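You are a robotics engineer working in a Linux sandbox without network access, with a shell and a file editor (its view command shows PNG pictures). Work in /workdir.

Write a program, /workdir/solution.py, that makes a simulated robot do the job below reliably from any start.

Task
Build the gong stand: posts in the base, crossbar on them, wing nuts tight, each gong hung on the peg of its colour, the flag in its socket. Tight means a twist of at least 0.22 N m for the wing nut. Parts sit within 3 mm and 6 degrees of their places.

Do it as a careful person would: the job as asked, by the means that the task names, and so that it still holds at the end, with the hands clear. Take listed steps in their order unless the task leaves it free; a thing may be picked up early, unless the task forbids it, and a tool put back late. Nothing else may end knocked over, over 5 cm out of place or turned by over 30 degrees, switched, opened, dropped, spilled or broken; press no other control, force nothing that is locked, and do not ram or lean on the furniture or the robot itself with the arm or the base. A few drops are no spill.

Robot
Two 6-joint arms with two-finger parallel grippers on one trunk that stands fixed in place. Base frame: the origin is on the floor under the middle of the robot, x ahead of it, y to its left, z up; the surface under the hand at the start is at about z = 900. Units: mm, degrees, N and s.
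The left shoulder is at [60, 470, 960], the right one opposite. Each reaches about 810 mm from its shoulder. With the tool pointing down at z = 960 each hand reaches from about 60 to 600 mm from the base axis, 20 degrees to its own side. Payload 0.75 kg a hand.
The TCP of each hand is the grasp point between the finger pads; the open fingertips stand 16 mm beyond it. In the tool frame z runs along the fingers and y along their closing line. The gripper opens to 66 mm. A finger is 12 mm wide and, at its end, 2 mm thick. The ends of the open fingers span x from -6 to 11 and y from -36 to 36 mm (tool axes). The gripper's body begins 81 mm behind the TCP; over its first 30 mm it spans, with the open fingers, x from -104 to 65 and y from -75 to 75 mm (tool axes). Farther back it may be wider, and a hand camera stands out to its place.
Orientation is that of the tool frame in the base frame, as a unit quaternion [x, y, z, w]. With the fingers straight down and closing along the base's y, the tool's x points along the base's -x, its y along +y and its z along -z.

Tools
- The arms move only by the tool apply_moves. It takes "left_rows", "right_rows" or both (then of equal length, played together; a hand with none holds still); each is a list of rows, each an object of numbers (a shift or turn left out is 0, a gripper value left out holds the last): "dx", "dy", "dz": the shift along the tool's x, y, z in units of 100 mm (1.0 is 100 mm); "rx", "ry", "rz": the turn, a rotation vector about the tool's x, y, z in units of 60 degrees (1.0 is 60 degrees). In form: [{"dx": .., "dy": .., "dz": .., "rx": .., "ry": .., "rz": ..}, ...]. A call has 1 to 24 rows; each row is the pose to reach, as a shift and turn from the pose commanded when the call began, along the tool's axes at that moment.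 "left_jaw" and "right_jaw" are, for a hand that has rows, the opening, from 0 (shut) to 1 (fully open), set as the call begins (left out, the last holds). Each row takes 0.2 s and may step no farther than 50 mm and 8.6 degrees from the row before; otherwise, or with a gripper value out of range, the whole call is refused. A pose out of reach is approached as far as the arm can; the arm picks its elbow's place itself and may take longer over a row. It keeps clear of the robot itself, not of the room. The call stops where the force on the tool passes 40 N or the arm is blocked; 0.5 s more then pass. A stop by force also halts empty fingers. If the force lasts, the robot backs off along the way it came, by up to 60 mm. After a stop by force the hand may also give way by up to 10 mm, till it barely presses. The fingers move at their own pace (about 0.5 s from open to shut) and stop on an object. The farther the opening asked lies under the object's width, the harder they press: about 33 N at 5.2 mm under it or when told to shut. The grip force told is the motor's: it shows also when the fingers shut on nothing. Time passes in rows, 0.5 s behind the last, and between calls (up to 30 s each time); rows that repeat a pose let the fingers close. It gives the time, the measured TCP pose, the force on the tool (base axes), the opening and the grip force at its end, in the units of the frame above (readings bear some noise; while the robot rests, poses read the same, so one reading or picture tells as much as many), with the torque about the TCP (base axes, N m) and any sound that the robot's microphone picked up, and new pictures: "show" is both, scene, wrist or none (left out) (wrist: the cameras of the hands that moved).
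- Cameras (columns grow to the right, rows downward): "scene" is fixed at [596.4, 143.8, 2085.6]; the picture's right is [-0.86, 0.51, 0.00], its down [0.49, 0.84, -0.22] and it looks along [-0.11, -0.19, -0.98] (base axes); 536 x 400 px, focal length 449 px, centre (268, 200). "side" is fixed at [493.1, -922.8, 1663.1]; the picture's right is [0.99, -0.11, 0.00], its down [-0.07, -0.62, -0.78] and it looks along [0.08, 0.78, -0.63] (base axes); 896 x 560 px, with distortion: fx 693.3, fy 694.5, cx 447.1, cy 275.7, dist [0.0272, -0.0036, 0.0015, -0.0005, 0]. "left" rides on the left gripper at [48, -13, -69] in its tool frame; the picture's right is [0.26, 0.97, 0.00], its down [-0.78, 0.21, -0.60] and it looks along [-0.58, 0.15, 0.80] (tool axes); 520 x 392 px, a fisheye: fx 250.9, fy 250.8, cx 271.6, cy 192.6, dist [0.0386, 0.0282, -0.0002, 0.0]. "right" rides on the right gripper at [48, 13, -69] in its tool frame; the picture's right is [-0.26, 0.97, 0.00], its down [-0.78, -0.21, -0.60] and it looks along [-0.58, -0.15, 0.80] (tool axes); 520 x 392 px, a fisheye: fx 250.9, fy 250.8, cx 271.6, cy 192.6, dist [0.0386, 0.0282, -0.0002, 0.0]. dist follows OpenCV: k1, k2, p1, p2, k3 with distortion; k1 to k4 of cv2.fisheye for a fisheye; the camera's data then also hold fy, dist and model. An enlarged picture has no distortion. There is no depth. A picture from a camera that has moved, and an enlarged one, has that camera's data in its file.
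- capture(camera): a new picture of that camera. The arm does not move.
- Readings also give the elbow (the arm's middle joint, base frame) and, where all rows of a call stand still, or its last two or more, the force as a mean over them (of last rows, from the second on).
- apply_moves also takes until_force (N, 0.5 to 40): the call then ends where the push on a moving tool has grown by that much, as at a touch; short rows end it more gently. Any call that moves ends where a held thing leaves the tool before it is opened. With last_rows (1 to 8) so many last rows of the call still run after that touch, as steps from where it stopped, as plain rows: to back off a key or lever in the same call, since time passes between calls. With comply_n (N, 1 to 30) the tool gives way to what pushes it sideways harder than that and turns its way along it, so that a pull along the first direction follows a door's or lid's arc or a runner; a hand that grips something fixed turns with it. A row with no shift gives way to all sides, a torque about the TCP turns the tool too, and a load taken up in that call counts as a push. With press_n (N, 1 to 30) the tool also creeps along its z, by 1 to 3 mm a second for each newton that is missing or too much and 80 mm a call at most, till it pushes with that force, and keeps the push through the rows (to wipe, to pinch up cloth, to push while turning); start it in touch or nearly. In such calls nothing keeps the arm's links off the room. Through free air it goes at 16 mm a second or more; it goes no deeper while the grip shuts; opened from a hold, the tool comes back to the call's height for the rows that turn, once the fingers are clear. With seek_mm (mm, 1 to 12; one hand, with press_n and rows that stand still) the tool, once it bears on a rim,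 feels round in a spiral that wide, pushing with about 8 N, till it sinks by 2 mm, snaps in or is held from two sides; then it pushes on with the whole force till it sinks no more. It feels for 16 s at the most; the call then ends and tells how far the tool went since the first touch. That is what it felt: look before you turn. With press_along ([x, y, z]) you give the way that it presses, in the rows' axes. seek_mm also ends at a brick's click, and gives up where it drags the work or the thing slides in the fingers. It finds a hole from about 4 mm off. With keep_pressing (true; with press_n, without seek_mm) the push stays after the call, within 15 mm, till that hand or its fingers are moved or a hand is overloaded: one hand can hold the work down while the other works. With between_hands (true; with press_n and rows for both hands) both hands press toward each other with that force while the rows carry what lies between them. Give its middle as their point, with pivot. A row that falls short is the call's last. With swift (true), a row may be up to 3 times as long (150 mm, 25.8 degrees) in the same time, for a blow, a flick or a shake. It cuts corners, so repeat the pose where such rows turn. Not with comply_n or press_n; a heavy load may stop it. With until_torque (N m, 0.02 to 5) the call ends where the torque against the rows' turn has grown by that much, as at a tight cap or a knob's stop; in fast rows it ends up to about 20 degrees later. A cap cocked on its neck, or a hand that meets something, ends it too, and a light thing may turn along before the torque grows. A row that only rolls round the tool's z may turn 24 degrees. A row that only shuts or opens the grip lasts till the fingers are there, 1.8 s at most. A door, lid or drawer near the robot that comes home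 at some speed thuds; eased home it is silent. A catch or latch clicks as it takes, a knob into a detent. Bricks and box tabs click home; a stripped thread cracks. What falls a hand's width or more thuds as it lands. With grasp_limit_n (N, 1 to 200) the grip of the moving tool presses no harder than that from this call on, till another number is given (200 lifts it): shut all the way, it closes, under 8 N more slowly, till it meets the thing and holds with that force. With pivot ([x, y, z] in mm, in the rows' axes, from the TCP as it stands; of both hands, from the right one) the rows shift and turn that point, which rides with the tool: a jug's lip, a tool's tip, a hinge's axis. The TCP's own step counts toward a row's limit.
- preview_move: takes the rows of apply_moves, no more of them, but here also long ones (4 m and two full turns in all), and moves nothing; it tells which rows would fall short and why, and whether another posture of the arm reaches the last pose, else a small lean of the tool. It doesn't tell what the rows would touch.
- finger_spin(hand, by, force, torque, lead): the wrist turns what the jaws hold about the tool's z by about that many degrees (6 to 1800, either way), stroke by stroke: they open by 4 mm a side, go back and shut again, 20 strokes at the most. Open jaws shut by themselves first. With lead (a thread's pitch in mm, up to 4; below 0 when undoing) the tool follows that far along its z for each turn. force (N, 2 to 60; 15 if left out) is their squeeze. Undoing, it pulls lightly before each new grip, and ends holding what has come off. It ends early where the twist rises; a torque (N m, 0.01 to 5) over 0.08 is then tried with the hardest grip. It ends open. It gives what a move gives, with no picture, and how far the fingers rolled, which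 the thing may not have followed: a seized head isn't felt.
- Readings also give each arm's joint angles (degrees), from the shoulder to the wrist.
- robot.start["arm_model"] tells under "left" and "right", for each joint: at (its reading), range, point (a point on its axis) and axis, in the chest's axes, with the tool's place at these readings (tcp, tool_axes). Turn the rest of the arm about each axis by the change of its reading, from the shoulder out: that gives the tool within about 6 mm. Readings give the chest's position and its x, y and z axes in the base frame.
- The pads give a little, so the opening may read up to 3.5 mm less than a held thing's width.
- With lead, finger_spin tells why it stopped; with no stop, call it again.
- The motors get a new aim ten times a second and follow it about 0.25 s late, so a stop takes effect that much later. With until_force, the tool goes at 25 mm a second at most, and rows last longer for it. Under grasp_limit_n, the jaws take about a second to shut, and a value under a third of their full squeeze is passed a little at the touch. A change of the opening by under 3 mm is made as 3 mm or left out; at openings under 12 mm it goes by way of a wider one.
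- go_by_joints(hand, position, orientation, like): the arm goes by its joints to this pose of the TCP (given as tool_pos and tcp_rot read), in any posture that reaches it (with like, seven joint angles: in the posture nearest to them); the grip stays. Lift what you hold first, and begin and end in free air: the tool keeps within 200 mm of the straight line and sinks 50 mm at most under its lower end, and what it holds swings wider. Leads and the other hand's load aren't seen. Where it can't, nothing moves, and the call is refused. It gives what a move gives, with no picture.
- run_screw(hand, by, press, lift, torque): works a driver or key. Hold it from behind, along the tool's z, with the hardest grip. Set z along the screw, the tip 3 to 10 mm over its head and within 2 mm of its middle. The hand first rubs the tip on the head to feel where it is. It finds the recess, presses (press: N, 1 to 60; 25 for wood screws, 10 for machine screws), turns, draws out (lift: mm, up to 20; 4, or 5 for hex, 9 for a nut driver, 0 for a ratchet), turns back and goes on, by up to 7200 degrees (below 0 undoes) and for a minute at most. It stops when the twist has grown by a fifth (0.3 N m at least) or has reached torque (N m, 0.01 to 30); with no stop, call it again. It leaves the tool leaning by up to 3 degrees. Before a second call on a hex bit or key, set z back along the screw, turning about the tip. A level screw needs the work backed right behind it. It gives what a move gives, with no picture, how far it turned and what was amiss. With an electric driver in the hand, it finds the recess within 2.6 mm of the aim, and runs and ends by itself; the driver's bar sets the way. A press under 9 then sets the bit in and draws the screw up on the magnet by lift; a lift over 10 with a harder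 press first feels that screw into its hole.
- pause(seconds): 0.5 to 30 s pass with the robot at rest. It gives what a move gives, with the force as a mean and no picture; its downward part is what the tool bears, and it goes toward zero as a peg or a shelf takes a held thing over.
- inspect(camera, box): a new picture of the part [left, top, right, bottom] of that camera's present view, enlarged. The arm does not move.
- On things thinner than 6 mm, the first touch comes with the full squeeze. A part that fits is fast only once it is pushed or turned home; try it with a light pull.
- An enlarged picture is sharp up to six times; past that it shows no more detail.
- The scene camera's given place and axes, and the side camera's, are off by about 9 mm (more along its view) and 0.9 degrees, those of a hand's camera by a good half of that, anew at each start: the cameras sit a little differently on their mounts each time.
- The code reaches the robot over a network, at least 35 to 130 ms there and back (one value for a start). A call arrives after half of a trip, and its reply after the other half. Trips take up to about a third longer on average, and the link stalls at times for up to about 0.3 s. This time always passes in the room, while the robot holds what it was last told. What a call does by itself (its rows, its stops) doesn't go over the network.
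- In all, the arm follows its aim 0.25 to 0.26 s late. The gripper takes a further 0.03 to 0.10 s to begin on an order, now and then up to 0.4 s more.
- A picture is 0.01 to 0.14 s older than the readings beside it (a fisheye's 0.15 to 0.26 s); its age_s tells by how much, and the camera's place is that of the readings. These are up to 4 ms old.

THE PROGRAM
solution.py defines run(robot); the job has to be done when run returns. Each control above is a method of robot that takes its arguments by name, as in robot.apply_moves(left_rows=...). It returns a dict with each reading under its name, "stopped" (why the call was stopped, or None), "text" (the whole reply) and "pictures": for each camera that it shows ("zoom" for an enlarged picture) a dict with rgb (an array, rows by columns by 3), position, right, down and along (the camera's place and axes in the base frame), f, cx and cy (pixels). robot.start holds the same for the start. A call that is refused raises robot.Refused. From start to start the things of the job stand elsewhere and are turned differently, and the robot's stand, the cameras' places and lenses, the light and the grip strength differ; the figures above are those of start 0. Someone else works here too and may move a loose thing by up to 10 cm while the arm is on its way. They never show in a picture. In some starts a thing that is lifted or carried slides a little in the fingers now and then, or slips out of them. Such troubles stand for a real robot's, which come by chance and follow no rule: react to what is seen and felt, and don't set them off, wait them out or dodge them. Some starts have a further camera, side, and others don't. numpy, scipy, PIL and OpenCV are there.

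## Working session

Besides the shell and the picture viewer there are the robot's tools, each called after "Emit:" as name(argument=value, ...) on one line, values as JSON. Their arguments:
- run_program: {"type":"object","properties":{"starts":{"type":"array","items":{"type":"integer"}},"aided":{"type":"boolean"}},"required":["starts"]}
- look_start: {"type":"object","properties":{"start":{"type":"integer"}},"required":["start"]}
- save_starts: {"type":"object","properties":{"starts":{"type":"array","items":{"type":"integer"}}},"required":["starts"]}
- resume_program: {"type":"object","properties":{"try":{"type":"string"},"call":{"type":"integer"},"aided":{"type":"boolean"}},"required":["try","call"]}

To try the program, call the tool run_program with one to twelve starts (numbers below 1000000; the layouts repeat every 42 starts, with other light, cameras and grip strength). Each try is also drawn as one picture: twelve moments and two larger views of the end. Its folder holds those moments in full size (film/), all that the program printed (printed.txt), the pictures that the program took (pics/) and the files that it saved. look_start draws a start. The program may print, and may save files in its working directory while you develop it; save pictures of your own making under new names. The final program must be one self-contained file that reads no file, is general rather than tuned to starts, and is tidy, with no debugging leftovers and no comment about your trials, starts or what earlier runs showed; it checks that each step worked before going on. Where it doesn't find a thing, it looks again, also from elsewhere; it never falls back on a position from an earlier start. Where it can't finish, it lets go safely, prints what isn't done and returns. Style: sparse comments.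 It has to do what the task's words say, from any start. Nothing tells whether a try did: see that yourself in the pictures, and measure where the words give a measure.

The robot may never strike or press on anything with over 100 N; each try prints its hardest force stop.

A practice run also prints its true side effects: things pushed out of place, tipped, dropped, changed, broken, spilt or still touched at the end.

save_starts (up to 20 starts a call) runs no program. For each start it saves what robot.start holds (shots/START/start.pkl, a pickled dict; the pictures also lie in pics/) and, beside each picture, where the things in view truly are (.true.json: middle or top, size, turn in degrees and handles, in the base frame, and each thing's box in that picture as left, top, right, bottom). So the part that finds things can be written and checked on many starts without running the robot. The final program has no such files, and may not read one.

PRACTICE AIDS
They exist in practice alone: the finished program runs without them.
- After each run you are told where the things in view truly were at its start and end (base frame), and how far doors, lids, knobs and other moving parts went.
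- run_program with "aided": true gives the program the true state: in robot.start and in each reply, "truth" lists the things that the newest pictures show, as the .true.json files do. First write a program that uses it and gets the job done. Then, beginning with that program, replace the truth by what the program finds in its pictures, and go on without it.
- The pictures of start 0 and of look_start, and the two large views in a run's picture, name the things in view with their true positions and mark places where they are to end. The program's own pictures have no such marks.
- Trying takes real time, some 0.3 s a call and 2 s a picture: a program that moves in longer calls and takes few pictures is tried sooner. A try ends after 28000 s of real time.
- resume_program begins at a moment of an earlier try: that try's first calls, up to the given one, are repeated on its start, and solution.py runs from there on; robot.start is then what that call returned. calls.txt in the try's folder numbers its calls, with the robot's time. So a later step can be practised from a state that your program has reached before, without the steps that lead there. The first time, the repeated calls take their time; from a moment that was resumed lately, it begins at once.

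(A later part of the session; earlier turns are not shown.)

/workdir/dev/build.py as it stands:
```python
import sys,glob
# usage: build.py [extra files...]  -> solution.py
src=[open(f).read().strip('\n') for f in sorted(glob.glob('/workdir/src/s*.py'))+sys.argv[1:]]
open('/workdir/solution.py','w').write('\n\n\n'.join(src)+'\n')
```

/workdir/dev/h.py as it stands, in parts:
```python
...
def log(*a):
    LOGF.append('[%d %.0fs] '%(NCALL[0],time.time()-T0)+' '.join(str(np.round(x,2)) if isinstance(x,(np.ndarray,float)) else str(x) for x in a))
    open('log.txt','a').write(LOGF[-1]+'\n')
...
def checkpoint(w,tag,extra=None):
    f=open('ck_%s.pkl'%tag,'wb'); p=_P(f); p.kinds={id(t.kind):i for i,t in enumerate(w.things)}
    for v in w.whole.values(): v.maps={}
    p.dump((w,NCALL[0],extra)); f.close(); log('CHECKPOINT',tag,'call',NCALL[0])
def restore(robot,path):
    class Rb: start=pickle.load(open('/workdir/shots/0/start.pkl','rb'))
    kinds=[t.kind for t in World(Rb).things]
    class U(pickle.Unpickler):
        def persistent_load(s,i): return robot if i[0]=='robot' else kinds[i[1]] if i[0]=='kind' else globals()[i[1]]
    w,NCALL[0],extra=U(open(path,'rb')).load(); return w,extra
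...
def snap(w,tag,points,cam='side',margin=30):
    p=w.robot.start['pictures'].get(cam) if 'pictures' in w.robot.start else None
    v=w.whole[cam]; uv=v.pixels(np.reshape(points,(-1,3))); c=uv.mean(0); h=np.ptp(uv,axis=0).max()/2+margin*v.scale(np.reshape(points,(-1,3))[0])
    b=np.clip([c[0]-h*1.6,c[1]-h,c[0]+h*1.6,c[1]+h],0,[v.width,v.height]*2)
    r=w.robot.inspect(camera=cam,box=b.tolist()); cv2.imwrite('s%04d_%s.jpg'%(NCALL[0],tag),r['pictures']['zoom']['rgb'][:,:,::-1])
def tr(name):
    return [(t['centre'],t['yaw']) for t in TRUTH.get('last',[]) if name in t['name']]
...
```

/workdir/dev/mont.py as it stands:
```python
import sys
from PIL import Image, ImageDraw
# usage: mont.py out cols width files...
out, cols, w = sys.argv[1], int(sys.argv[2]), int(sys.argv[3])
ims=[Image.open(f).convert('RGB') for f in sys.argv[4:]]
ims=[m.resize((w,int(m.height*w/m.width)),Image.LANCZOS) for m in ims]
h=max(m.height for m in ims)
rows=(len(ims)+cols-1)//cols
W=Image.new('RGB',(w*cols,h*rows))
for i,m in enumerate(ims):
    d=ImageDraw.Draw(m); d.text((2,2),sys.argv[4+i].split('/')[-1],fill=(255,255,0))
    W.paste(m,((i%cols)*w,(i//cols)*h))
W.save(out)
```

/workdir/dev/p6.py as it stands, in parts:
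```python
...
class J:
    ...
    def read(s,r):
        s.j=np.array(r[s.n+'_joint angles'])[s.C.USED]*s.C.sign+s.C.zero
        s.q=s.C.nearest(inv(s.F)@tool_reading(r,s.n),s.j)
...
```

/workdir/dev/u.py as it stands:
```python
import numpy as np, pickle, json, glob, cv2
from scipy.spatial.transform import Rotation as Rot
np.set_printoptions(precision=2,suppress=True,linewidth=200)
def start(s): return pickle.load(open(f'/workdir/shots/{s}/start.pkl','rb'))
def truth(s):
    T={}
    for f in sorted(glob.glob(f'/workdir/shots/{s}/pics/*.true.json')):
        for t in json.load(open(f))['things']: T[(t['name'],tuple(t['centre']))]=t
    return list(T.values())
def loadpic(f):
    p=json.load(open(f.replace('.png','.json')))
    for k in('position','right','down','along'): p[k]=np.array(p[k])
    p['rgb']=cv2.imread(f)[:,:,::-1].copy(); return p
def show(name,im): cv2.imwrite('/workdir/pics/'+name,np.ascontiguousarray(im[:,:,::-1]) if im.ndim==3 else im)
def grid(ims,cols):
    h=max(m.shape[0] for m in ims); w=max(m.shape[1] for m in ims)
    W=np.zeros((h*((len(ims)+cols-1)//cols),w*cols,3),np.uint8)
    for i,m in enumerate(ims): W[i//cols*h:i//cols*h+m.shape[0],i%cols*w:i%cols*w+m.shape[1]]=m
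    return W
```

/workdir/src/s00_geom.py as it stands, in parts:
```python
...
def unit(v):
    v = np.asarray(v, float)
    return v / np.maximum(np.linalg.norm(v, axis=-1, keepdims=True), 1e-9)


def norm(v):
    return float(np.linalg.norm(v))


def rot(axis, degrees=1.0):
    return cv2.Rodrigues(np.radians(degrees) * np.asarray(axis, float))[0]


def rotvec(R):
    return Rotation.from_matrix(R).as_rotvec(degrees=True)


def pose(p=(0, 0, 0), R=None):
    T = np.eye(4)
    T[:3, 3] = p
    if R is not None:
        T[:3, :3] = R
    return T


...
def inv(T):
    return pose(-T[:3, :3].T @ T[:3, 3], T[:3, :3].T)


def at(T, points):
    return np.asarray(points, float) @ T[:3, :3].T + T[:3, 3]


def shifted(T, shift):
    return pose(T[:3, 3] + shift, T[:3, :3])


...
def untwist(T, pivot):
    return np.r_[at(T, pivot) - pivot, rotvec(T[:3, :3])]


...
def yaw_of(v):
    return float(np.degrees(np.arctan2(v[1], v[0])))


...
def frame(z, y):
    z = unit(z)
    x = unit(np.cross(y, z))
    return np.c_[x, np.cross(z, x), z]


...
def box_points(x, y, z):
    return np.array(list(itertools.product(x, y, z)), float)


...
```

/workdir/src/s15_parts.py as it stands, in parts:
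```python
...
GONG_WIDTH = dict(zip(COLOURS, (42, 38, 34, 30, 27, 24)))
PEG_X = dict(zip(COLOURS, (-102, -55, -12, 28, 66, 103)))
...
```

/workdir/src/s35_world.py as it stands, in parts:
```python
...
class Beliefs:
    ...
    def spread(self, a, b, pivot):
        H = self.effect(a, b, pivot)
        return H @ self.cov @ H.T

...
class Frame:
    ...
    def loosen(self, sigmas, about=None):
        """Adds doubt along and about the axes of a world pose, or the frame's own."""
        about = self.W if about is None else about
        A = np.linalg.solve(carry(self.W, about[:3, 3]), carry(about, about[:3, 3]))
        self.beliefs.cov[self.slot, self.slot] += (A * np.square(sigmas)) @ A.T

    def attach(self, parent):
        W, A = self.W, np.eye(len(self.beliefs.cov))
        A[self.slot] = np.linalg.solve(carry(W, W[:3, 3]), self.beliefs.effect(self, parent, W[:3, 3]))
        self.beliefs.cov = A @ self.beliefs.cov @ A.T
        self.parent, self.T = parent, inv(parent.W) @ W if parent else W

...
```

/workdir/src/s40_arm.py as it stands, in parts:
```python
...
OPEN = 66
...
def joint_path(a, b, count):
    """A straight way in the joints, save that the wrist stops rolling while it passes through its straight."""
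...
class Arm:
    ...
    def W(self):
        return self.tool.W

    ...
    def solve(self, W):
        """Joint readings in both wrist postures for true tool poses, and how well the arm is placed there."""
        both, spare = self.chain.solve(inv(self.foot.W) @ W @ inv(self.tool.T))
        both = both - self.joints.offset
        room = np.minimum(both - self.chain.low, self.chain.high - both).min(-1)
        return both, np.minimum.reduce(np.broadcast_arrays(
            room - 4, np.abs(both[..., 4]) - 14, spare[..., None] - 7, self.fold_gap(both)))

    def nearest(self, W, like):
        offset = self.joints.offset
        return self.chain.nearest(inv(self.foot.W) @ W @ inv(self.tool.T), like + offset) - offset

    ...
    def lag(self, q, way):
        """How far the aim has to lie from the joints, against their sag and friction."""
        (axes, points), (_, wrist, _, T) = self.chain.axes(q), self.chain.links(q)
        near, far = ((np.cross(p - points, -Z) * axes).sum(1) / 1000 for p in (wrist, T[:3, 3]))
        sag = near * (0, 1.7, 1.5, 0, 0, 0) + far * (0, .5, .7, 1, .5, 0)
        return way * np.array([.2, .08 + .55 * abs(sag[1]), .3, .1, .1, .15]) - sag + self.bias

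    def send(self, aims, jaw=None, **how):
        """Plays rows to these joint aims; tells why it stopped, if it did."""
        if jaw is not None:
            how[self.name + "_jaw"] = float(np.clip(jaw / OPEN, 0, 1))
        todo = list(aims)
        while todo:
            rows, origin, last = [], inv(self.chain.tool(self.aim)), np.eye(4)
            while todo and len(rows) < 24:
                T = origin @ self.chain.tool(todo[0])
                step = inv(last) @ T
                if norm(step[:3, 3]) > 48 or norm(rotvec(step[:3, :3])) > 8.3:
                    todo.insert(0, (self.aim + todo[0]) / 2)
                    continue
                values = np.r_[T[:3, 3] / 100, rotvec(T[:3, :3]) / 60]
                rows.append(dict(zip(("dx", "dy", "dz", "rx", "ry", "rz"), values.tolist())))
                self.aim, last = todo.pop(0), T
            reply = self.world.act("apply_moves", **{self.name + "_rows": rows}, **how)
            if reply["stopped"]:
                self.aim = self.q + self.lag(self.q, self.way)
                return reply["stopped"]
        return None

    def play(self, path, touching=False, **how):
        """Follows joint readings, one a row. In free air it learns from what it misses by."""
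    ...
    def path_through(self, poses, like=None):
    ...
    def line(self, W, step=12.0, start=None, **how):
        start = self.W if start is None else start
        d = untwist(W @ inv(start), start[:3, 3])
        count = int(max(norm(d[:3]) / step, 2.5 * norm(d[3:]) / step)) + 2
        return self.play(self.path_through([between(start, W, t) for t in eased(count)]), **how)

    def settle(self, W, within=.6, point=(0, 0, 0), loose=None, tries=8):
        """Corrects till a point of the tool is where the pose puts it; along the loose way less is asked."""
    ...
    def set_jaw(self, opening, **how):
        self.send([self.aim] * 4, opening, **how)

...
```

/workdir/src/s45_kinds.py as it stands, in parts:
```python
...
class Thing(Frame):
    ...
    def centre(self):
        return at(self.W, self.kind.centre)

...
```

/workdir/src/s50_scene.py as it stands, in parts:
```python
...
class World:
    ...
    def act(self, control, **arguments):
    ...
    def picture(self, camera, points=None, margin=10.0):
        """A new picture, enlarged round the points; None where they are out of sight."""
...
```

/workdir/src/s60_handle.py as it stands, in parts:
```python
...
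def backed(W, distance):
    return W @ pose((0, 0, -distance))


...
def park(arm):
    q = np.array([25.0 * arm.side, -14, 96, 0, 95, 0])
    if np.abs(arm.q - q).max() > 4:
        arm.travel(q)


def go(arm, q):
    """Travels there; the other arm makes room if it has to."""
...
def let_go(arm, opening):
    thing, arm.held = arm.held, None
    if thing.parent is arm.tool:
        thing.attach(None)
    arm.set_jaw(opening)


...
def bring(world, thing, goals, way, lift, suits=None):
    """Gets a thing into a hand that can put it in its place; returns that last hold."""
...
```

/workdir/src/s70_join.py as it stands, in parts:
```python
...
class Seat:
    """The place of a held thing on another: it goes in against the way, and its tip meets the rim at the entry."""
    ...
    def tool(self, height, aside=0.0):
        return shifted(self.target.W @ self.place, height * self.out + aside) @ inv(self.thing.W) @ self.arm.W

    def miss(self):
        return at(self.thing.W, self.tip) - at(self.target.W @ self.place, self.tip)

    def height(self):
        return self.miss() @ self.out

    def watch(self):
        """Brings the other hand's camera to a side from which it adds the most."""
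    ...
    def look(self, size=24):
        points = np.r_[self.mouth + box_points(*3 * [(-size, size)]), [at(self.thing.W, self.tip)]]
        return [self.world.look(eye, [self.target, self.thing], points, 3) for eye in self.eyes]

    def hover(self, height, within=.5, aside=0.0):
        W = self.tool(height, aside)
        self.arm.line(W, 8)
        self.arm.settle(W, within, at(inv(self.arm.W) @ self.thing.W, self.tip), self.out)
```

```bash
cd /workdir
cd dev; cat > e9.py <<'EOF'
def fork(arm,c,tilt,yaw):
    h=unit((c-arm.stand[:3,3])*(1,1,0))
    R=rot(np.cross(h,Z),tilt)@frame(-Z,rot(Z,yaw)@X)
    return pose(c-R@(4.0,0,16),R)
def send(self, aims, jaw=None, **how):
    if jaw is not None: how[self.name + "_jaw"] = float(np.clip(jaw / OPEN, 0, 1))
    k=3 if how.get('swift') else 1
    todo = list(aims)
    while todo:
        rows, origin, last = [], inv(self.chain.tool(self.aim)), np.eye(4)
        while todo and len(rows) < 24:
            T = origin @ self.chain.tool(todo[0]); step = inv(last) @ T
            if norm(step[:3, 3]) > 48*k or norm(rotvec(step[:3, :3])) > 8.3*k:
                todo.insert(0, (self.aim + todo[0]) / 2); continue
            rows.append(dict(zip(("dx", "dy", "dz", "rx", "ry", "rz"), np.r_[T[:3, 3] / 100, rotvec(T[:3, :3]) / 60].tolist())))
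            self.aim, last = todo.pop(0), T
        reply = self.world.act("apply_moves", **{self.name + "_rows": rows}, **how)
        if reply["stopped"]:
            self.aim = self.q + self.lag(self.q, self.way); return reply["stopped"]
_send=send
@guarded
def run(robot):
    w,(c,y)=restore(robot,'/workdir/runs/020_start0/ck_hard.pkl')
    arm=w.right
    for k in range(6):
        y-=4; arm.play(arm.path_through([fork(arm,c,0,y+a) for a in (2,0)]),touching=True)
        w.picture('right',w.nuts[1].centre[None],25); log('roll',arm.q[5],arm.wrench,arm.width,tr('nut'),tr('base'))
    arm.line(fork(arm,c,0,y+25)); arm.line(shifted(arm.W,40*Z)); park(arm)
    arm=w.left; nut=w.nuts[0]; post=w.posts[0]
    arm.set_jaw(22)
    def see():
        pts=at(nut.W,box_points((-15,15),(-15,15),(-25,25)))
        r=w.look(arm.name,[nut],pts,5); log(r,'rel',untwist(inv(post.W)@nut.W,0*Z),tr('nut'),tr('base'))
    post.loosen((2,2,.1,1,1,1)); TILT=30
    for stroke in range(15):
        c=at(nut.W,9*Z); ph=yaw_of(nut.W[:3,0])
        F=lambda a,up=0: shifted(fork(arm,c,TILT,y-a),up*Z)
        opts=[(q,y) for y in (ph+75,ph+255) for q,m in zip(*arm.solve(F.__call__ and shifted(fork(arm,c,TILT,y),26*Z))) if abs(q[3])<90 and q[5]>-168]
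        q,y=min(opts,key=lambda o:o[0][5])
        if stroke==0: go(arm,q); see(); c=at(nut.W,9*Z)
        else: arm.play(joint_path(arm.q,q,14),swift=True)
        arm.settle(F(0,20),1.2,tries=3); arm.line(F(0),8)
        a0=0
        if stroke in (10,11): checkpoint(w,'in%d'%stroke,(c,y))
        while a0<210:
            st=(105 if stroke<10 else 21) if abs(arm.wrench[5])<.15 else 5
            arm.play(arm.path_through([F(a) for a in np.linspace(a0,a0+st,st//15+3)[1:]]),touching=True,swift=True); a0+=st
            log(stroke,a0,'roll',arm.q[5],'tz',arm.wrench[3:]@arm.W[:3,2],arm.wrench,arm.width)
            if arm.wrench[3:]@arm.W[:3,2]<-.2: w.picture(arm.name,nut.centre[None],25); log(tr('nut'),tr('base'))
            if arm.wrench[3:]@arm.W[:3,2]<-.6: checkpoint(w,'hard',(c,y-a0)); return
        arm.play(arm.path_through([F(a0-8),F(a0-12),F(a0-12,8),F(a0-12,20),F(a0-12,26)]))
        nut.T=nut.T@pose((0,0,-.5),rot(Z,-180)); nut.loosen((.3,.3,.5,1,1,15)); see()
    checkpoint(w,'turned')
EOF
python3 build.py h.py e9.py
```

```text
(no output)
```

Emit:
resume_program(try="020_start0", call=490, aided=true)

```text
start 0: the program ran to its end; ended at 896 s after 40 calls; force stops 0; side effects: gong nut0 is still touched; picture: runs/021_start0/film.png
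truly, at the start (base frame, mm): gong stand base middle [459.0, -84.0, 917.0], turned -94.0 degrees; square post middle [431.0, -331.0, 974.0], turned -71.0 degrees; square post middle [447.0, -378.0, 974.0], turned -71.0 degrees; white gong middle [376.0, 212.0, 942.0], turned -69.0 degrees; yellow gong middle [467.0, 184.0, 940.0], turned -69.0 degrees; orange gong middle [426.0, 293.0, 938.0], turned -69.0 degrees; red gong middle [355.0, 266.0, 936.0], turned -69.0 degrees; green gong middle [447.0, 238.0, 935.0], turned -69.0 degrees; blue gong middle [396.0, 157.0, 933.0], turned -69.0 degrees; crossbar middle [347.0, -89.0, 914.0], turned -81.0 degrees; wind flag middle [469.0, -441.0, 942.0], turned -71.0 degrees; wing nut middle [362.0, -395.0, 908.0], turned -79.0 degrees; wing nut middle [331.0, -284.0, 908.0], turned 41.0 degrees; slotted gong holder middle [411.0, 225.0, 908.0], turned -69.0 degrees; post holder middle [447.0, -378.0, 912.0], turned -71.0 degrees; wax tin lid middle [575.0, -220.0, 919.0], turned -90.0 degrees
truly, at the end (base frame, mm): gong stand base middle [460.0, -81.0, 917.0], turned -95.0 degrees; square post middle [471.0, 54.0, 977.0], turned -97.0 degrees; square post middle [448.0, -216.0, 977.0], turned -8.0 degrees; white gong middle [376.0, 212.0, 942.0], turned -69.0 degrees; yellow gong middle [467.0, 184.0, 940.0], turned -69.0 degrees; orange gong middle [426.0, 293.0, 938.0], turned -69.0 degrees; red gong middle [355.0, 266.0, 936.0], turned -69.0 degrees; green gong middle [447.0, 238.0, 935.0], turned -69.0 degrees; blue gong middle [396.0, 157.0, 933.0], turned -69.0 degrees; crossbar middle [446.0, -80.0, 1034.0], turned -95.0 degrees; wind flag middle [469.0, -441.0, 942.0], turned -71.0 degrees; wing nut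 middle [471.0, 54.0, 1050.0], turned 141.0 degrees; wing nut middle [448.0, -216.0, 1045.0], turned 130.0 degrees; rifle scope middle [625.0, 42.0, 929.0], turned -88.0 degrees; slotted gong holder middle [411.0, 225.0, 908.0], turned -69.0 degrees; scope ring nut middle [655.0, 145.0, 903.0], turned -110.0 degrees
Traceback (most recent call last):
  File "solution.py", line 1611, in run
    try: f(Counting(robot))
         ~^^^^^^^^^^^^^^^^^
  File "solution.py", line 1680, in run
    arm.play(arm.path_through([F(a0-8),F(a0-12),F(a0-12,8),F(a0-12,20),F(a0-12,26)]))
             ~~~~~~~~~~~~~~~~^^^^^^^^^^^^^^^^^^^^^^^^^^^^^^^^^^^^^^^^^^^^^^^^^^^^^^^
  File "solution.py", line 939, in path_through
    raise Trouble("the way is out of the %s arm's reach" % self.name)
<run_path>.Trouble: the way is out of the left arm's reach

calls 530 real 151
```

```bash
cd /workdir/runs/021_start0; cat log.txt | cut -c1-190 | grep -v "  fit"
```

```text
[492 84s] roll -56.9 [-2.4  -2.6   0.1  -0.04  0.    0.79] 23.6 [([474.0, 51.0, 1051.0], 86.0), ([450.0, -218.0, 1045.0], 136.0)] [([460.0, -83.0, 917.0], -94.0)]
[494 87s] roll -53.43 [-2.2  -2.5   0.4  -0.04  0.05  0.92] 23.8 [([475.0, 51.0, 1051.0], 86.0), ([450.0, -218.0, 1045.0], 133.0)] [([460.0, -83.0, 917.0], -94.0)]
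[496 90s] roll -48.62 [-2.4  -1.8  -0.7  -0.14  0.06  0.78] 22.9 [([475.0, 51.0, 1051.0], 86.0), ([450.0, -218.0, 1045.0], 131.0)] [([460.0, -83.0, 917.0], -94.0)]
[498 93s] roll -44.15 [-1.8   0.1   0.   -0.05  0.    0.25] 23.3 [([471.0, 51.0, 1051.0], 86.0), ([450.0, -218.0, 1045.0], 130.0)] [([460.0, -83.0, 917.0], -94.0)]
[500 96s] roll -40.18 [-0.2   2.1   1.3  -0.06 -0.01  0.27] 23.3 [([472.0, 51.0, 1051.0], 86.0), ([450.0, -218.0, 1045.0], 130.0)] [([460.0, -83.0, 917.0], -94.0)]
[502 98s] roll -35.83 [-0.8   2.8   0.   -0.07 -0.08  0.33] 23.8 [([471.0, 51.0, 1051.0], 86.0), ([450.0, -219.0, 1045.0], 130.0)] [([460.0, -83.0, 917.0], -94.0)]
[503 102s] STOP apply_moves stopped in row 6 (right hand): the held thing left the tool; the commanded pose is now the measured one
[510 116s] [True] rel [  0.06   0.01 132.82   0.85   1.07 179.5 ] [([471.0, 53.0, 1051.0], 85.0), ([448.0, -216.0, 1045.0], 130.0), ([655.0, 145.0, 903.0], -110.0)] [([460.0, -81.0, 917.0], 
[515 122s] 0 105 roll -11.57 tz -0.1 [ 0.7  -0.9   1.9  -0.02  0.1   0.06] 22.3
[516 125s] 0 210 roll 92.7 tz -0.08 [ 3.1  -2.7   1.6  -0.05  0.04  0.05] 21.8
[518 128s] [True] rel [ -0.28   0.11 132.04  -0.84   0.97  -3.89] [([471.0, 53.0, 1051.0], -97.0), ([448.0, -216.0, 1045.0], 130.0), ([655.0, 145.0, 903.0], -110.0)] [([460.0, -81.0, 917.0],
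[522 134s] 1 105 roll -7.82 tz -0.06 [-1.4   1.    0.8  -0.01  0.05  0.04] 21.6
[523 138s] 1 210 roll 96.82 tz -0.01 [ 1.6  -3.3   4.6  -0.04  0.01 -0.01] 21.1
[525 141s] [False] rel [ -0.29   0.1  131.54   1.5    1.29 176.1 ] [([471.0, 54.0, 1051.0], -135.0), ([448.0, -216.0, 1045.0], 130.0), ([655.0, 145.0, 903.0], -110.0)] [([460.0, -81.0, 917.0
[529 148s] 2 105 roll -8.39 tz -0.13 [ 1.7   0.2   2.7  -0.07  0.17  0.05] 22.3
[530 151s] STOP apply_moves stopped in row 5 (left hand): the held thing left the tool; the commanded pose is now the measured one
[530 151s] 2 210 roll 40.91 tz 0.02 [-1.2   1.1  -0.3   0.03  0.01 -0.01] 21.5
[530 151s] Traceback (most recent call last):
  File "solution.py", line 1611, in run
    try: f(Counting(robot))
         ~^^^^^^^^^^^^^^^^^
  File "solution.py", line 1680, in run
    arm.play(arm.path_through([F(a0-8),F(a0-12),F(a0-12,8),F(a0-12,20),F(a0-12,26)]))
             ~~~~~~~~~~~~~~~~^^^^^^^^^^^^^^^^^^^^^^^^^^^^^^^^^^^^^^^^^^^^^^^^^^^^^^^
  File "solution.py", line 939, in path_through
    raise Trouble("the way is out of the %s arm's reach" % self.name)
<run_path>.Trouble: the way is out of the left arm's reach
```

```bash
cd /workdir
python3 - <<'EOF'
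p='src/s40_arm.py'; s=open(p).read()
s=s.replace("""        todo = list(aims)
        while todo:""","""        todo, stride = list(aims), 3 if how.get("swift") else 1
        while todo:""")
s=s.replace("if norm(step[:3, 3]) > 48 or norm(rotvec(step[:3, :3])) > 8.3:","if norm(step[:3, 3]) > 48 * stride or norm(rotvec(step[:3, :3])) > 8.3 * stride:")
s=s.replace("self.aim = self.q + self.lag(self.q, self.way)\n","self.aim = self.q\n")
open(p,'w').write(s)
EOF
cd dev; cat > e10.py <<'EOF'
@guarded
def run(robot):
    w,_=restore(robot,'/workdir/runs/017_start0/ck_nuts.pkl')
    bar=w.bar; park(w.right)
    for colour in ('white','blue'):
        gong=w.gongs[colour]; hole=GONG_WIDTH[colour]+16
        goals=[bar.W@pose((PEG_X[colour],-25,7-hole),rot(Z,a)) for a in (0,180)]
        out=-bar.W[:3,1]
        h=bring(w,gong,goals,25*out,30*Z); arm=h.arm
        log(arm.name,'width',arm.width,'grip',inv(gong.W)@arm.W,'q',h.q)
        s=Seat(arm,bar,h.W,out,12,hole*Z)
        go(arm,arm.nearest(s.tool(28),h.q))
        sd=lambda: np.sqrt(np.diag(w.beliefs.spread(gong,bar,s.mouth)))
        s.watch(); s.look(); s.hover(15,1.); s.look(); log('miss',s.miss(),sd())
        arm.line(s.tool(0),5,touching=True); log('peck',s.miss(),arm.wrench)
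        s.look(); log('   seen',s.miss(),sd())
        s.hover(0,.7,-3.2*Z); log('down',s.miss())
        let_go(arm,arm.width+8); arm.line(backed(arm.W,40))
        gong.attach(bar); gong.loosen((.5,1,.5,3,3,5),pose(s.mouth-12*out)); s.look(45); log(untwist(gong.T,hole*Z),tr(colour))
        snap(w,colour,gong.centre)
    checkpoint(w,'gongs')
    flag=w.flag
    goals=[bar.W@pose((0,0,15),rot(Z,a)) for a in range(0,360,30)]
    h=bring(w,flag,goals,25*Z,35*Z); arm=h.arm
    log(arm.name,'width',arm.width,'grip',inv(flag.W)@arm.W,'q',h.q)
    s=Seat(arm,bar,h.W,Z,12.5)
    go(arm,arm.nearest(s.tool(30),h.q))
    s.watch(); s.look(); s.hover(20,1.); s.look(); log('miss',s.miss())
    checkpoint(w,'flag',h)
    for k in range(6):
        s.hover(15); log('hover',s.miss())
        arm.line(s.tool(4),5,touching=True); log('peck',s.miss(),arm.wrench)
        s.look(); log('   seen',s.miss())
        if s.height()<8: break
    else: return
    for z in (0,-4,-8): arm.line(s.tool(z),5,touching=True); log(z,s.miss(),arm.wrench)
    s.look(); arm.line(s.tool(s.height()),touching=True)
    let_go(arm,arm.width+10); arm.line(backed(arm.W,40))
    flag.attach(bar); flag.loosen((.5,.5,1,2,2,3)); s.look(45); log(untwist(flag.T,0*Z),tr('flag'),tr('crossbar'))
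    checkpoint(w,'end')
EOF
python3 build.py h.py e10.py
```

```text
(no output)
```

Emit:
resume_program(try="017_start0", call=276, aided=true)

```text
start 0: the program ran to its end; ended at 656 s after 110 calls; force stops 0; side effects: none; picture: runs/022_start0/film.png
truly, at the start (base frame, mm): gong stand base middle [459.0, -84.0, 917.0], turned -94.0 degrees; square post middle [431.0, -331.0, 974.0], turned -71.0 degrees; square post middle [447.0, -378.0, 974.0], turned -71.0 degrees; white gong middle [376.0, 212.0, 942.0], turned -69.0 degrees; yellow gong middle [467.0, 184.0, 940.0], turned -69.0 degrees; orange gong middle [426.0, 293.0, 938.0], turned -69.0 degrees; red gong middle [355.0, 266.0, 936.0], turned -69.0 degrees; green gong middle [447.0, 238.0, 935.0], turned -69.0 degrees; blue gong middle [396.0, 157.0, 933.0], turned -69.0 degrees; crossbar middle [347.0, -89.0, 914.0], turned -81.0 degrees; wind flag middle [469.0, -441.0, 942.0], turned -71.0 degrees; wing nut middle [362.0, -395.0, 908.0], turned -79.0 degrees; wing nut middle [331.0, -284.0, 908.0], turned 41.0 degrees; slotted gong holder middle [411.0, 225.0, 908.0], turned -69.0 degrees; post holder middle [447.0, -378.0, 912.0], turned -71.0 degrees; wax tin lid middle [575.0, -220.0, 919.0], turned -90.0 degrees
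truly, at the end (base frame, mm): gong stand base middle [460.0, -84.0, 917.0], turned -94.0 degrees; square post middle [470.0, 51.0, 977.0], turned -94.0 degrees; square post middle [450.0, -218.0, 977.0], turned -5.0 degrees; white gong middle [443.0, 20.0, 1002.0], turned -94.0 degrees; yellow gong middle [466.0, 185.0, 940.0], turned -70.0 degrees; orange gong middle [426.0, 294.0, 938.0], turned -70.0 degrees; red gong middle [355.0, 267.0, 936.0], turned -70.0 degrees; green gong middle [446.0, 239.0, 935.0], turned -70.0 degrees; blue gong middle [428.0, -185.0, 1011.0], turned -95.0 degrees; crossbar middle [446.0, -83.0, 1034.0], turned -94.0 degrees; wind flag middle [468.0, -93.0, 1073.0], turned -41.0 degrees; wing nut middle [470.0, 51.0, 1051.0], turned 86.0 degrees; wing nut middle [450.0, -218.0, 1051.0], turned 175.0 degrees; rifle scope middle [625.0, 42.0, 929.0], turned -88.0 degrees; slotted gong holder middle [411.0, 226.0, 908.0], turned -70.0 degrees; wax tin lid middle [575.0, -220.0, 919.0], turned -90.0 degrees
calls 386 real 212
```

```bash
cd /workdir/runs/022_start0; cat log.txt | cut -c1-170
```

```text
[283 13s]   fit left white_gong q 0.72 sup 75 [ 0.8  0.3  0.  -0.   0.1  0. ] sd [2.4 2.3 2.1 3.1 3.2 3.1]
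[286 15s]   fit left white_gong q 0.81 sup 77 [0.6 0.4 0.  0.1 0.5 0.1] sd [1.1 1.  1.2 1.1 1.2 1.3]
[290 21s]   fit left white_gong q 0.90 sup 65 [ 0.3 -0.1  0.1 -0.2 -0.3 -0.1] sd [1.6 1.3 1.5 2.3 2.8 2.3]
[290 21s] left width 19.0 grip [[  0.     1.    -0.01  -0.08]
 [  0.71   0.     0.71 -10.95]
 [  0.71  -0.01  -0.71  69.58]
 [  0.     0.     0.     1.  ]] q [-64.53  40.12  52.69  44.88  64.98 111.15]
[295 33s]   fit left crossbar q 0.74 sup 135 [ 0.9  1.2 -0.6  0.4 -0.1  0.2] sd [1.3 1.3 1.5 1.1 1.4 1.1]
[295 33s]   fit left white_gong q 0.87 sup 57 [ 0.  -0.1 -0.1 -0.1  0.1  0. ] sd [1.  1.1 1.3 1.3 1.  1.4]
[296 34s]   fit right crossbar q 0.68 sup 220 [-0.3 -0.3 -1.4 -0.3 -0.4 -0.2] sd [1.5 1.3 1.6 1.1 1.2 1. ]
[296 35s]   fit right white_gong q 0.69 sup 64 [ 0.   0.6  0.7  0.7 -0.7 -0. ] sd [1.1 1.3 1.4 1.2 1.1 1.3]
[302 40s]   fit left crossbar q 0.76 sup 109 [ 0.5 -0.4 -0.9  0.3  0.7  0.1] sd [1.1 1.1 1.1 1.1 1.2 1. ]
[302 40s]   fit left white_gong q 0.90 sup 60 [ 0.1 -0.1 -0.4 -0.   0.1  0.1] sd [1.  1.  1.2 1.2 1.  1.1]
[303 42s]   fit right crossbar q 0.69 sup 220 [ 0.1 -0.4 -0.7 -0.2 -0.2 -0.1] sd [1.1 1.2 1.1 1.  1.1 1. ]
[303 42s]   fit right white_gong q 0.73 sup 83 [ 0.5  1.  -0.2  0.3 -0.2 -0.1] sd [1.1 1.3 1.1 1.1 1.  1.1]
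[303 42s] miss [-14.36   1.27   0.24] [0.16 0.2  0.35 0.43 0.39 0.23]
[304 43s] peck [-2.3   0.23 -2.06] [-1.8   3.1  -1.1   0.04 -0.03  0.03]
[305 45s]   fit left crossbar q 0.84 sup 97 [ 0.8 -0.1 -0.8  0.2  0.6  0. ] sd [1.1 1.1 1.1 1.  1.1 1. ]
[305 45s]   fit left white_gong q 0.90 sup 51 [ 0.  -0.1 -0.4 -0.   0.1  0.1] sd [1.  1.  1.1 1.1 1.  1. ]
[306 46s]   fit right crossbar q 0.69 sup 201 [-0.3 -0.2  0.2  0.  -0.1  0. ] sd [1.  1.2 1.  1.  1.1 1. ]
[306 46s]   fit right white_gong q 0.70 sup 78 [ 0.3  0.4 -0.2  0.2 -0.1  0.1] sd [1.  1.2 1.1 1.1 1.  1. ]
[306 46s]    seen [-2.61  0.08 -2.17] [0.13 0.19 0.3  0.37 0.34 0.2 ]
[309 49s] down [-0.4   0.47 -3.46]
[312 53s]   fit left crossbar q 0.77 sup 188 [-0.2  0.4  0.1 -0.1  0.5  0. ] sd [1.1 1.1 1.1 1.  1.1 1. ]
[312 53s]   fit left white_gong q 0.86 sup 68 [-0.3 -0.2  0.4 -1.   0.5 -0.2] sd [1.7 2.  1.3 3.8 3.8 6.2]
[313 54s]   fit right crossbar q 0.66 sup 274 [-0.1 -1.   0.6  0.  -0.5 -0.1] sd [1.  1.2 1.  1.  1.1 1. ]
[313 54s]   fit right white_gong q 0.73 sup 100 [ 0.5  0.9  0.4  0.5 -0.1  0.1] sd [1.1 1.2 1.2 1.3 1.1 1.5]
[313 54s] [-102.3   -25.41  -54.09   -0.39   -0.55   -0.14] [([442.0, 20.0, 1003.0], -94.0)]
[320 94s]   fit right blue_gong q 0.91 sup 62 [-1.1  0.9 -0.5 -0.1  0.5 -0.8] sd [2.3 2.2 2.1 3.1 3.2 3.1]
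[324 97s]   fit right blue_gong q 0.89 sup 60 [-1.  -0.1 -0.   0.1 -0.5 -0.1] sd [1.3 1.1 1.1 1.1 1.4 1.3]
[329 103s]   fit right blue_gong q 0.92 sup 72 [ 0.2  0.1 -0.4 -0.2  0.2 -0.4] sd [1.7 1.3 1.3 2.3 2.9 2.3]
[329 103s] right width 18.8 grip [[-0.   -1.   -0.    0.02]
 [-0.25 -0.    0.97 -8.77]
 [-0.97  0.   -0.25 55.68]
 [ 0.    0.    0.    1.  ]] q [ 60.49  17.32 105.17  88.83 -60.17 -63.66]
[334 122s]   fit right crossbar q 0.76 sup 58 [ 0.4  0.3 -0.4 -0.4 -0.4  0.5] sd [1.2 1.3 1.3 1.  1.1 1. ]
[334 123s]   fit right blue_gong q 0.95 sup 63 [ 0.2 -0.   0.   0.2  0.1  0.2] sd [1.1 1.  1.  1.1 2.  2.2]
[335 124s]   fit left crossbar q 0.73 sup 218 [ 1.   0.7 -1.3  0.5  0.8  0.1] sd [1.6 1.3 1.5 1.  1.1 1. ]
[335 124s]   fit left blue_gong q 0.87 sup 59 [ 0.2 -0.4  0.3 -0.2  0.2 -0.1] sd [1.2 1.2 1.1 1.1 1.7 2.1]
[337 127s]   fit right crossbar q 0.77 sup 67 [-0.6  0.5 -0.1 -0.5  0.2  0.7] sd [1.1 1.  1.  1.  1.1 1. ]
[337 127s]   fit right blue_gong q 0.90 sup 64 [-0.  -0.  -0.   0.2 -0.1 -0.1] sd [1.  1.  1.  1.1 1.1 1.2]
[338 128s]   fit left crossbar q 0.73 sup 221 [-0.3 -0.4 -0.3  0.1  0.7 -0.2] sd [1.  1.2 1.1 1.  1.1 1. ]
[338 128s]   fit left blue_gong q 0.88 sup 60 [-0.1 -0.3  0.  -0.2  0.  -0.1] sd [1.  1.2 1.1 1.1 1.1 1.2]
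[338 128s] miss [-15.43   0.06  -0.22] [0.15 0.2  0.18 0.28 0.33 0.42]
[339 130s] peck [ 0.09  0.11 -0.82] [-0.5  -2.3  -0.7   0.02 -0.01 -0.06]
[340 131s]   fit right crossbar q 0.76 sup 95 [-0.  -0.5 -0.2 -0.1  0.2  0.5] sd [1.1 1.  1.  1.  1.1 1. ]
[340 131s]   fit right blue_gong q 0.89 sup 66 [-0.1  0.   0.   0.   0.2 -0.2] sd [1.  1.  1.  1.  1.1 1.1]
[341 133s]   fit left crossbar q 0.74 sup 197 [ 0.6 -0.3  0.3 -0.   0.9  0.1] sd [1.  1.1 1.1 1.  1.1 1. ]
[341 133s]   fit left blue_gong q 0.88 sup 55 [ 0.4 -0.7  0.4 -0.4 -0.3  0.1] sd [1.  1.1 1.1 1.1 1.  1.1]
[341 133s]    seen [ 0.21  0.45 -0.64] [0.14 0.16 0.16 0.26 0.3  0.35]
[344 136s] down [ 0.4  -0.3  -2.82]
[347 140s]   fit right crossbar q 0.80 sup 224 [-1.  -0.1 -0.5 -0.3 -3.3 -0.1] sd [1.1 1.1 1.1 1.  1.1 1. ]
[347 140s]   fit right blue_gong q 0.90 sup 70 [ 0.3 -0.2 -0.8  0.4 -2.7 -1.8] sd [1.5 1.8 1.2 3.8 3.8 6.2]
[348 142s]   fit left crossbar q 0.70 sup 240 [-0.7 -0.2 -1.1 -0.2 -2.7 -0.1] sd [1.1 1.1 1.1 1.  1.  1. ]
[348 142s]   fit left blue_gong q 0.89 sup 91 [-0.2 -0.7 -0.1 -0.3  0.   0.4] sd [1.3 1.7 1.4 1.4 2.5 5.1]
[348 142s] [103.5  -24.72 -36.22   0.94   0.83  -0.13] [([428.0, -185.0, 1011.0], -95.0)]
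[349 143s] CHECKPOINT gongs call 349
[352 153s]   fit right flag q 0.89 sup 87 [-0.2 -2.6 -0.4  2.2  0.7  1.4] sd [3.2 3.1 2.1 3.9 3.9 5.8]
[354 155s]   fit right flag q 0.90 sup 96 [ 0.6  0.3  0.6 -0.   0.1 -0.2] sd [1.3 1.2 1.1 1.1 1.3 1.9]
[362 165s]   fit right flag q 0.80 sup 86 [ 0.6 -0.2  0.3 -0.4 -0.4 -1. ] sd [1.5 1.2 1.3 2.4 2.8 2.3]
[362 169s] right width 10.4 grip [[-0.36 -0.71  0.61 -4.79]
 [-0.36  0.7   0.62 -4.85]
 [-0.86  0.   -0.51 42.17]
 [ 0.    0.    0.    1.  ]] q [  57.75   23.73   79.71  116.    -44.68 -102.43]
[366 181s]   fit right crossbar q 0.70 sup 80 [-1.3  0.2  0.4 -0.1 -2.1  0.1] sd [1.4 1.7 1.6 1.1 1.3 1.1]
[366 181s]   fit right flag q 0.71 sup 30 [-0.3  0.1  0.8  0.3  0.1  0. ] sd [1.3 1.  1.  1.1 1.5 2.1]
[367 183s]   fit left crossbar q 0.73 sup 285 [-0.3 -0.5  1.2 -0.2 -0.2 -0.3] sd [1.3 1.3 1.3 1.1 1.2 1.1]
[367 183s]   fit left flag q 0.79 sup 35 [-1.6  0.   2.7  0.1  1.7 -0.4] sd [1.3 1.3 1.1 1.1 1.5 2.1]
[369 186s]   fit right crossbar q 0.69 sup 100 [0.  0.1 0.1 0.2 0.  0.3] sd [1.2 1.1 1.1 1.  1.2 1. ]
[369 186s]   fit right flag q 0.71 sup 28 [-1.1 -0.1  0.1  0.  -0.1  0. ] sd [1.1 1.9 1.1 2.1 1.3 2.8]
[370 188s]   fit left crossbar q 0.73 sup 284 [ 0.2 -0.3 -0.  -0.1  0.  -0. ] sd [1.  1.2 1.  1.  1.1 1. ]
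[370 188s]   fit left flag q 0.70 sup 40 [ 0.   0.2 -0.4 -0.1  0.  -0. ] sd [1.  1.2 1.  1.3 1.2 2.8]
[370 188s] miss [ 0.04 -0.39 22.29]
[370 188s] CHECKPOINT flag call 370
[373 191s] hover [-0.42  0.43 14.51]
[374 193s] peck [-0.67  0.74  4.12] [ 0.3  -1.    0.4   0.   -0.02  0.02]
[375 194s]   fit right crossbar q 0.67 sup 160 [-0.1  0.3 -1.  -0.  -0.3  0.3] sd [1.1 1.1 1.1 1.  1.1 1. ]
[375 194s]   fit right flag q 0.79 sup 34 [ 0.6  0.1 -2.6  0.1 -0.3  0. ] sd [1.1 1.  1.  1.3 1.1 2.8]
[376 196s]   fit left crossbar q 0.75 sup 263 [-0.8 -0.2  0.  -0.1 -0.2  0.1] sd [1.  1.2 1.  1.  1.1 1. ]
[376 196s]   fit left flag q 0.83 sup 49 [-0.2  0.4 -2.3 -0.6  0.5 -1.5] sd [1.5 1.2 1.1 1.3 2.  3.3]
[376 196s]    seen [-0.36  0.68  0.17]
[377 198s] 0 [-0.94  0.84 -2.57] [ 0.5   0.    0.6  -0.03  0.01 -0.02]
[378 199s] -4 [-0.1   0.68 -2.56] [0.4  0.1  0.7  0.01 0.02 0.06]
[379 201s] -8 [ 0.94  0.91 -2.69] [-0.5   0.4   3.6  -0.02 -0.01 -0.06]
[380 202s]   fit right crossbar q 0.71 sup 165 [ 0.3  0.1  0.7 -0.   0.7  0.5] sd [1.1 1.1 1.1 1.  1.1 1. ]
[380 202s]   fit right flag q 0.94 sup 37 [-0.6 -0.3  1.8  0.2 -0.7  1.2] sd [1.1 2.  1.1 2.1 1.1 3.5]
[381 204s]   fit left crossbar q 0.73 sup 251 [ 1.2 -0.3  0.5 -0.1  1.1  0. ] sd [1.  1.2 1.  1.  1.1 1. ]
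[381 204s]   fit left flag q 0.89 sup 50 [ 0.4  0.2  1.3 -1.1 -0.8 -4.8] sd [1.  1.2 1.  1.2 1.1 3.2]
[385 211s]   fit right crossbar q 0.69 sup 265 [-1.  -0.2 -0.6 -0.2 -1.7 -0.3] sd [1.2 1.8 1.2 1.1 1.3 1.1]
[385 211s]   fit right flag q 0.85 sup 87 [-1.1 -0.2 -0.5  0.6 -1.1 -4.4] sd [2.5 3.1 1.7 3.2 2.7 5.1]
[386 212s]   fit left crossbar q 0.75 sup 266 [-0.4  0.7  0.2  0.1 -0.  -0. ] sd [1.  1.2 1.  1.  1.2 1. ]
[386 212s]   fit left flag q 0.91 sup 99 [ 0.6 -0.5  0.2 -0.4 -0.3 -3. ] sd [1.4 1.2 1.1 1.1 1.4 2.3]
[386 212s] [-0.11 -0.16 14.    0.4   0.07 54.18] [([468.0, -93.0, 1073.0], -41.0)] [([446.0, -83.0, 1034.0], -94.0)]
[386 212s] CHECKPOINT end call 386
```

```bash
cd /workdir/runs/022_start0; python3 ../../dev/mont.py /workdir/pics/m.png 4 400 f0303*right*gong.jpg f0313*right*bar.jpg f0338*left*gong.jpg f0347*bar.jpg f0362*flag.jpg f0367*flag.jpg f0370*flag.jpg f0386*flag.jpg
```

```text
(no output)
```

View /workdir/pics/m.png

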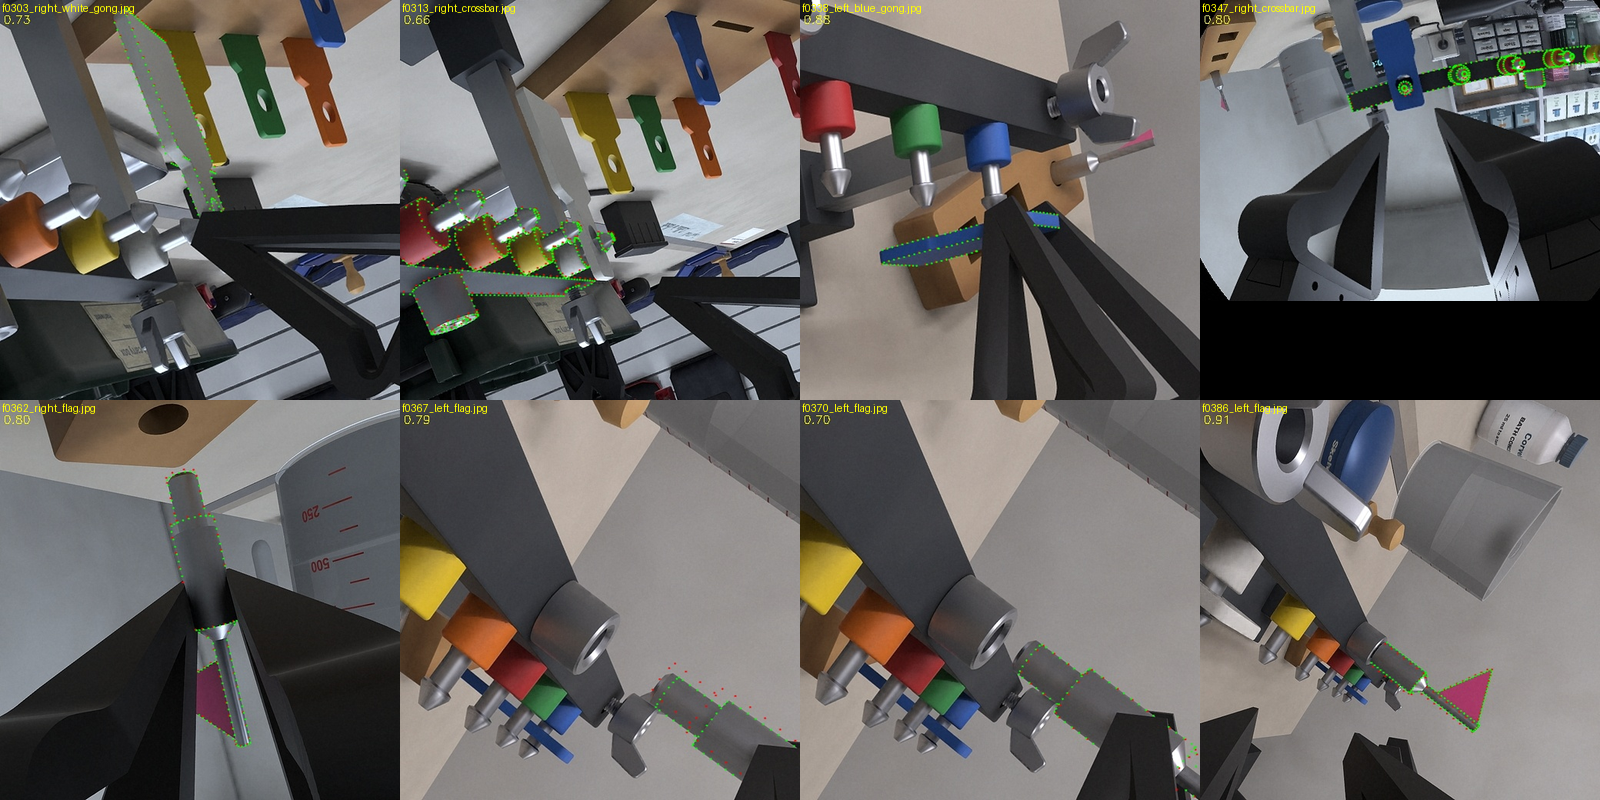

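```bash
cd /workdir
cd dev; cat > a21.py <<'EOF'
from u import *
ims=[]
for s in range(30):
    p=start(s)['pictures']['scene']
    if s<12: print(s,np.round(p['position']),np.round(p['along'],2),round(p['f']),p['rgb'].shape,list(start(s)['pictures']))
    ims.append(cv2.resize(p['rgb'],(320,240),interpolation=cv2.INTER_AREA))
P=np.array([np.r_[start(s)['pictures']['scene']['position'],start(s)['pictures']['scene']['along'],start(s)['pictures']['scene']['f']] for s in range(30)]); print(P.min(0),P.max(0))
show('m.png',grid(ims[1:21],5))
EOF
python3 a21.py
```

```text
0 [ 596.  144. 2086.] [-0.11 -0.19 -0.98] 449 (400, 536, 3) ['scene', 'right', 'left', 'side']
1 [ 784.   35. 2074.] [-0.28 -0.   -0.96] 332 (400, 536, 3) ['scene', 'right', 'left', 'side']
2 [ 368.  153. 2168.] [ 0.13 -0.1  -0.99] 399 (400, 536, 3) ['scene', 'right', 'left', 'side']
3 [ 677. -110. 2291.] [-0.12  0.06 -0.99] 377 (400, 536, 3) ['scene', 'right', 'left', 'side']
4 [ 823.  255. 2075.] [-0.26 -0.14 -0.96] 340 (400, 536, 3) ['scene', 'right', 'left', 'side']
5 [ 659.  167. 2157.] [-0.14 -0.2  -0.97] 472 (400, 536, 3) ['scene', 'right', 'left', 'side']
6 [ 533.  149. 2124.] [-0.01 -0.05 -1.  ] 400 (400, 536, 3) ['scene', 'right', 'left', 'side']
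7 [ 502. -152. 2034.] [ 0.04  0.19 -0.98] 390 (400, 536, 3) ['scene', 'right', 'left', 'side']
8 [ 683. -373. 2009.] [-0.22  0.37 -0.9 ] 407 (400, 536, 3) ['scene', 'right', 'left', 'side']
9 [ 711.  203. 2055.] [-0.11 -0.19 -0.98] 516 (400, 536, 3) ['scene', 'right', 'left', 'side']
10 [ 586. -410. 2016.] [-0.11  0.36 -0.93] 416 (400, 536, 3) ['scene', 'right', 'left', 'side']
11 [ 399. -458. 2080.] [ 0.09  0.4  -0.91] 483 (400, 536, 3) ['scene', 'right', 'left', 'side']
[ 367.6  -495.7  1972.     -0.32   -0.35   -1.    332.2 ] [ 972.6   515.   2291.1     0.13    0.4    -0.89  549.5 ]
```

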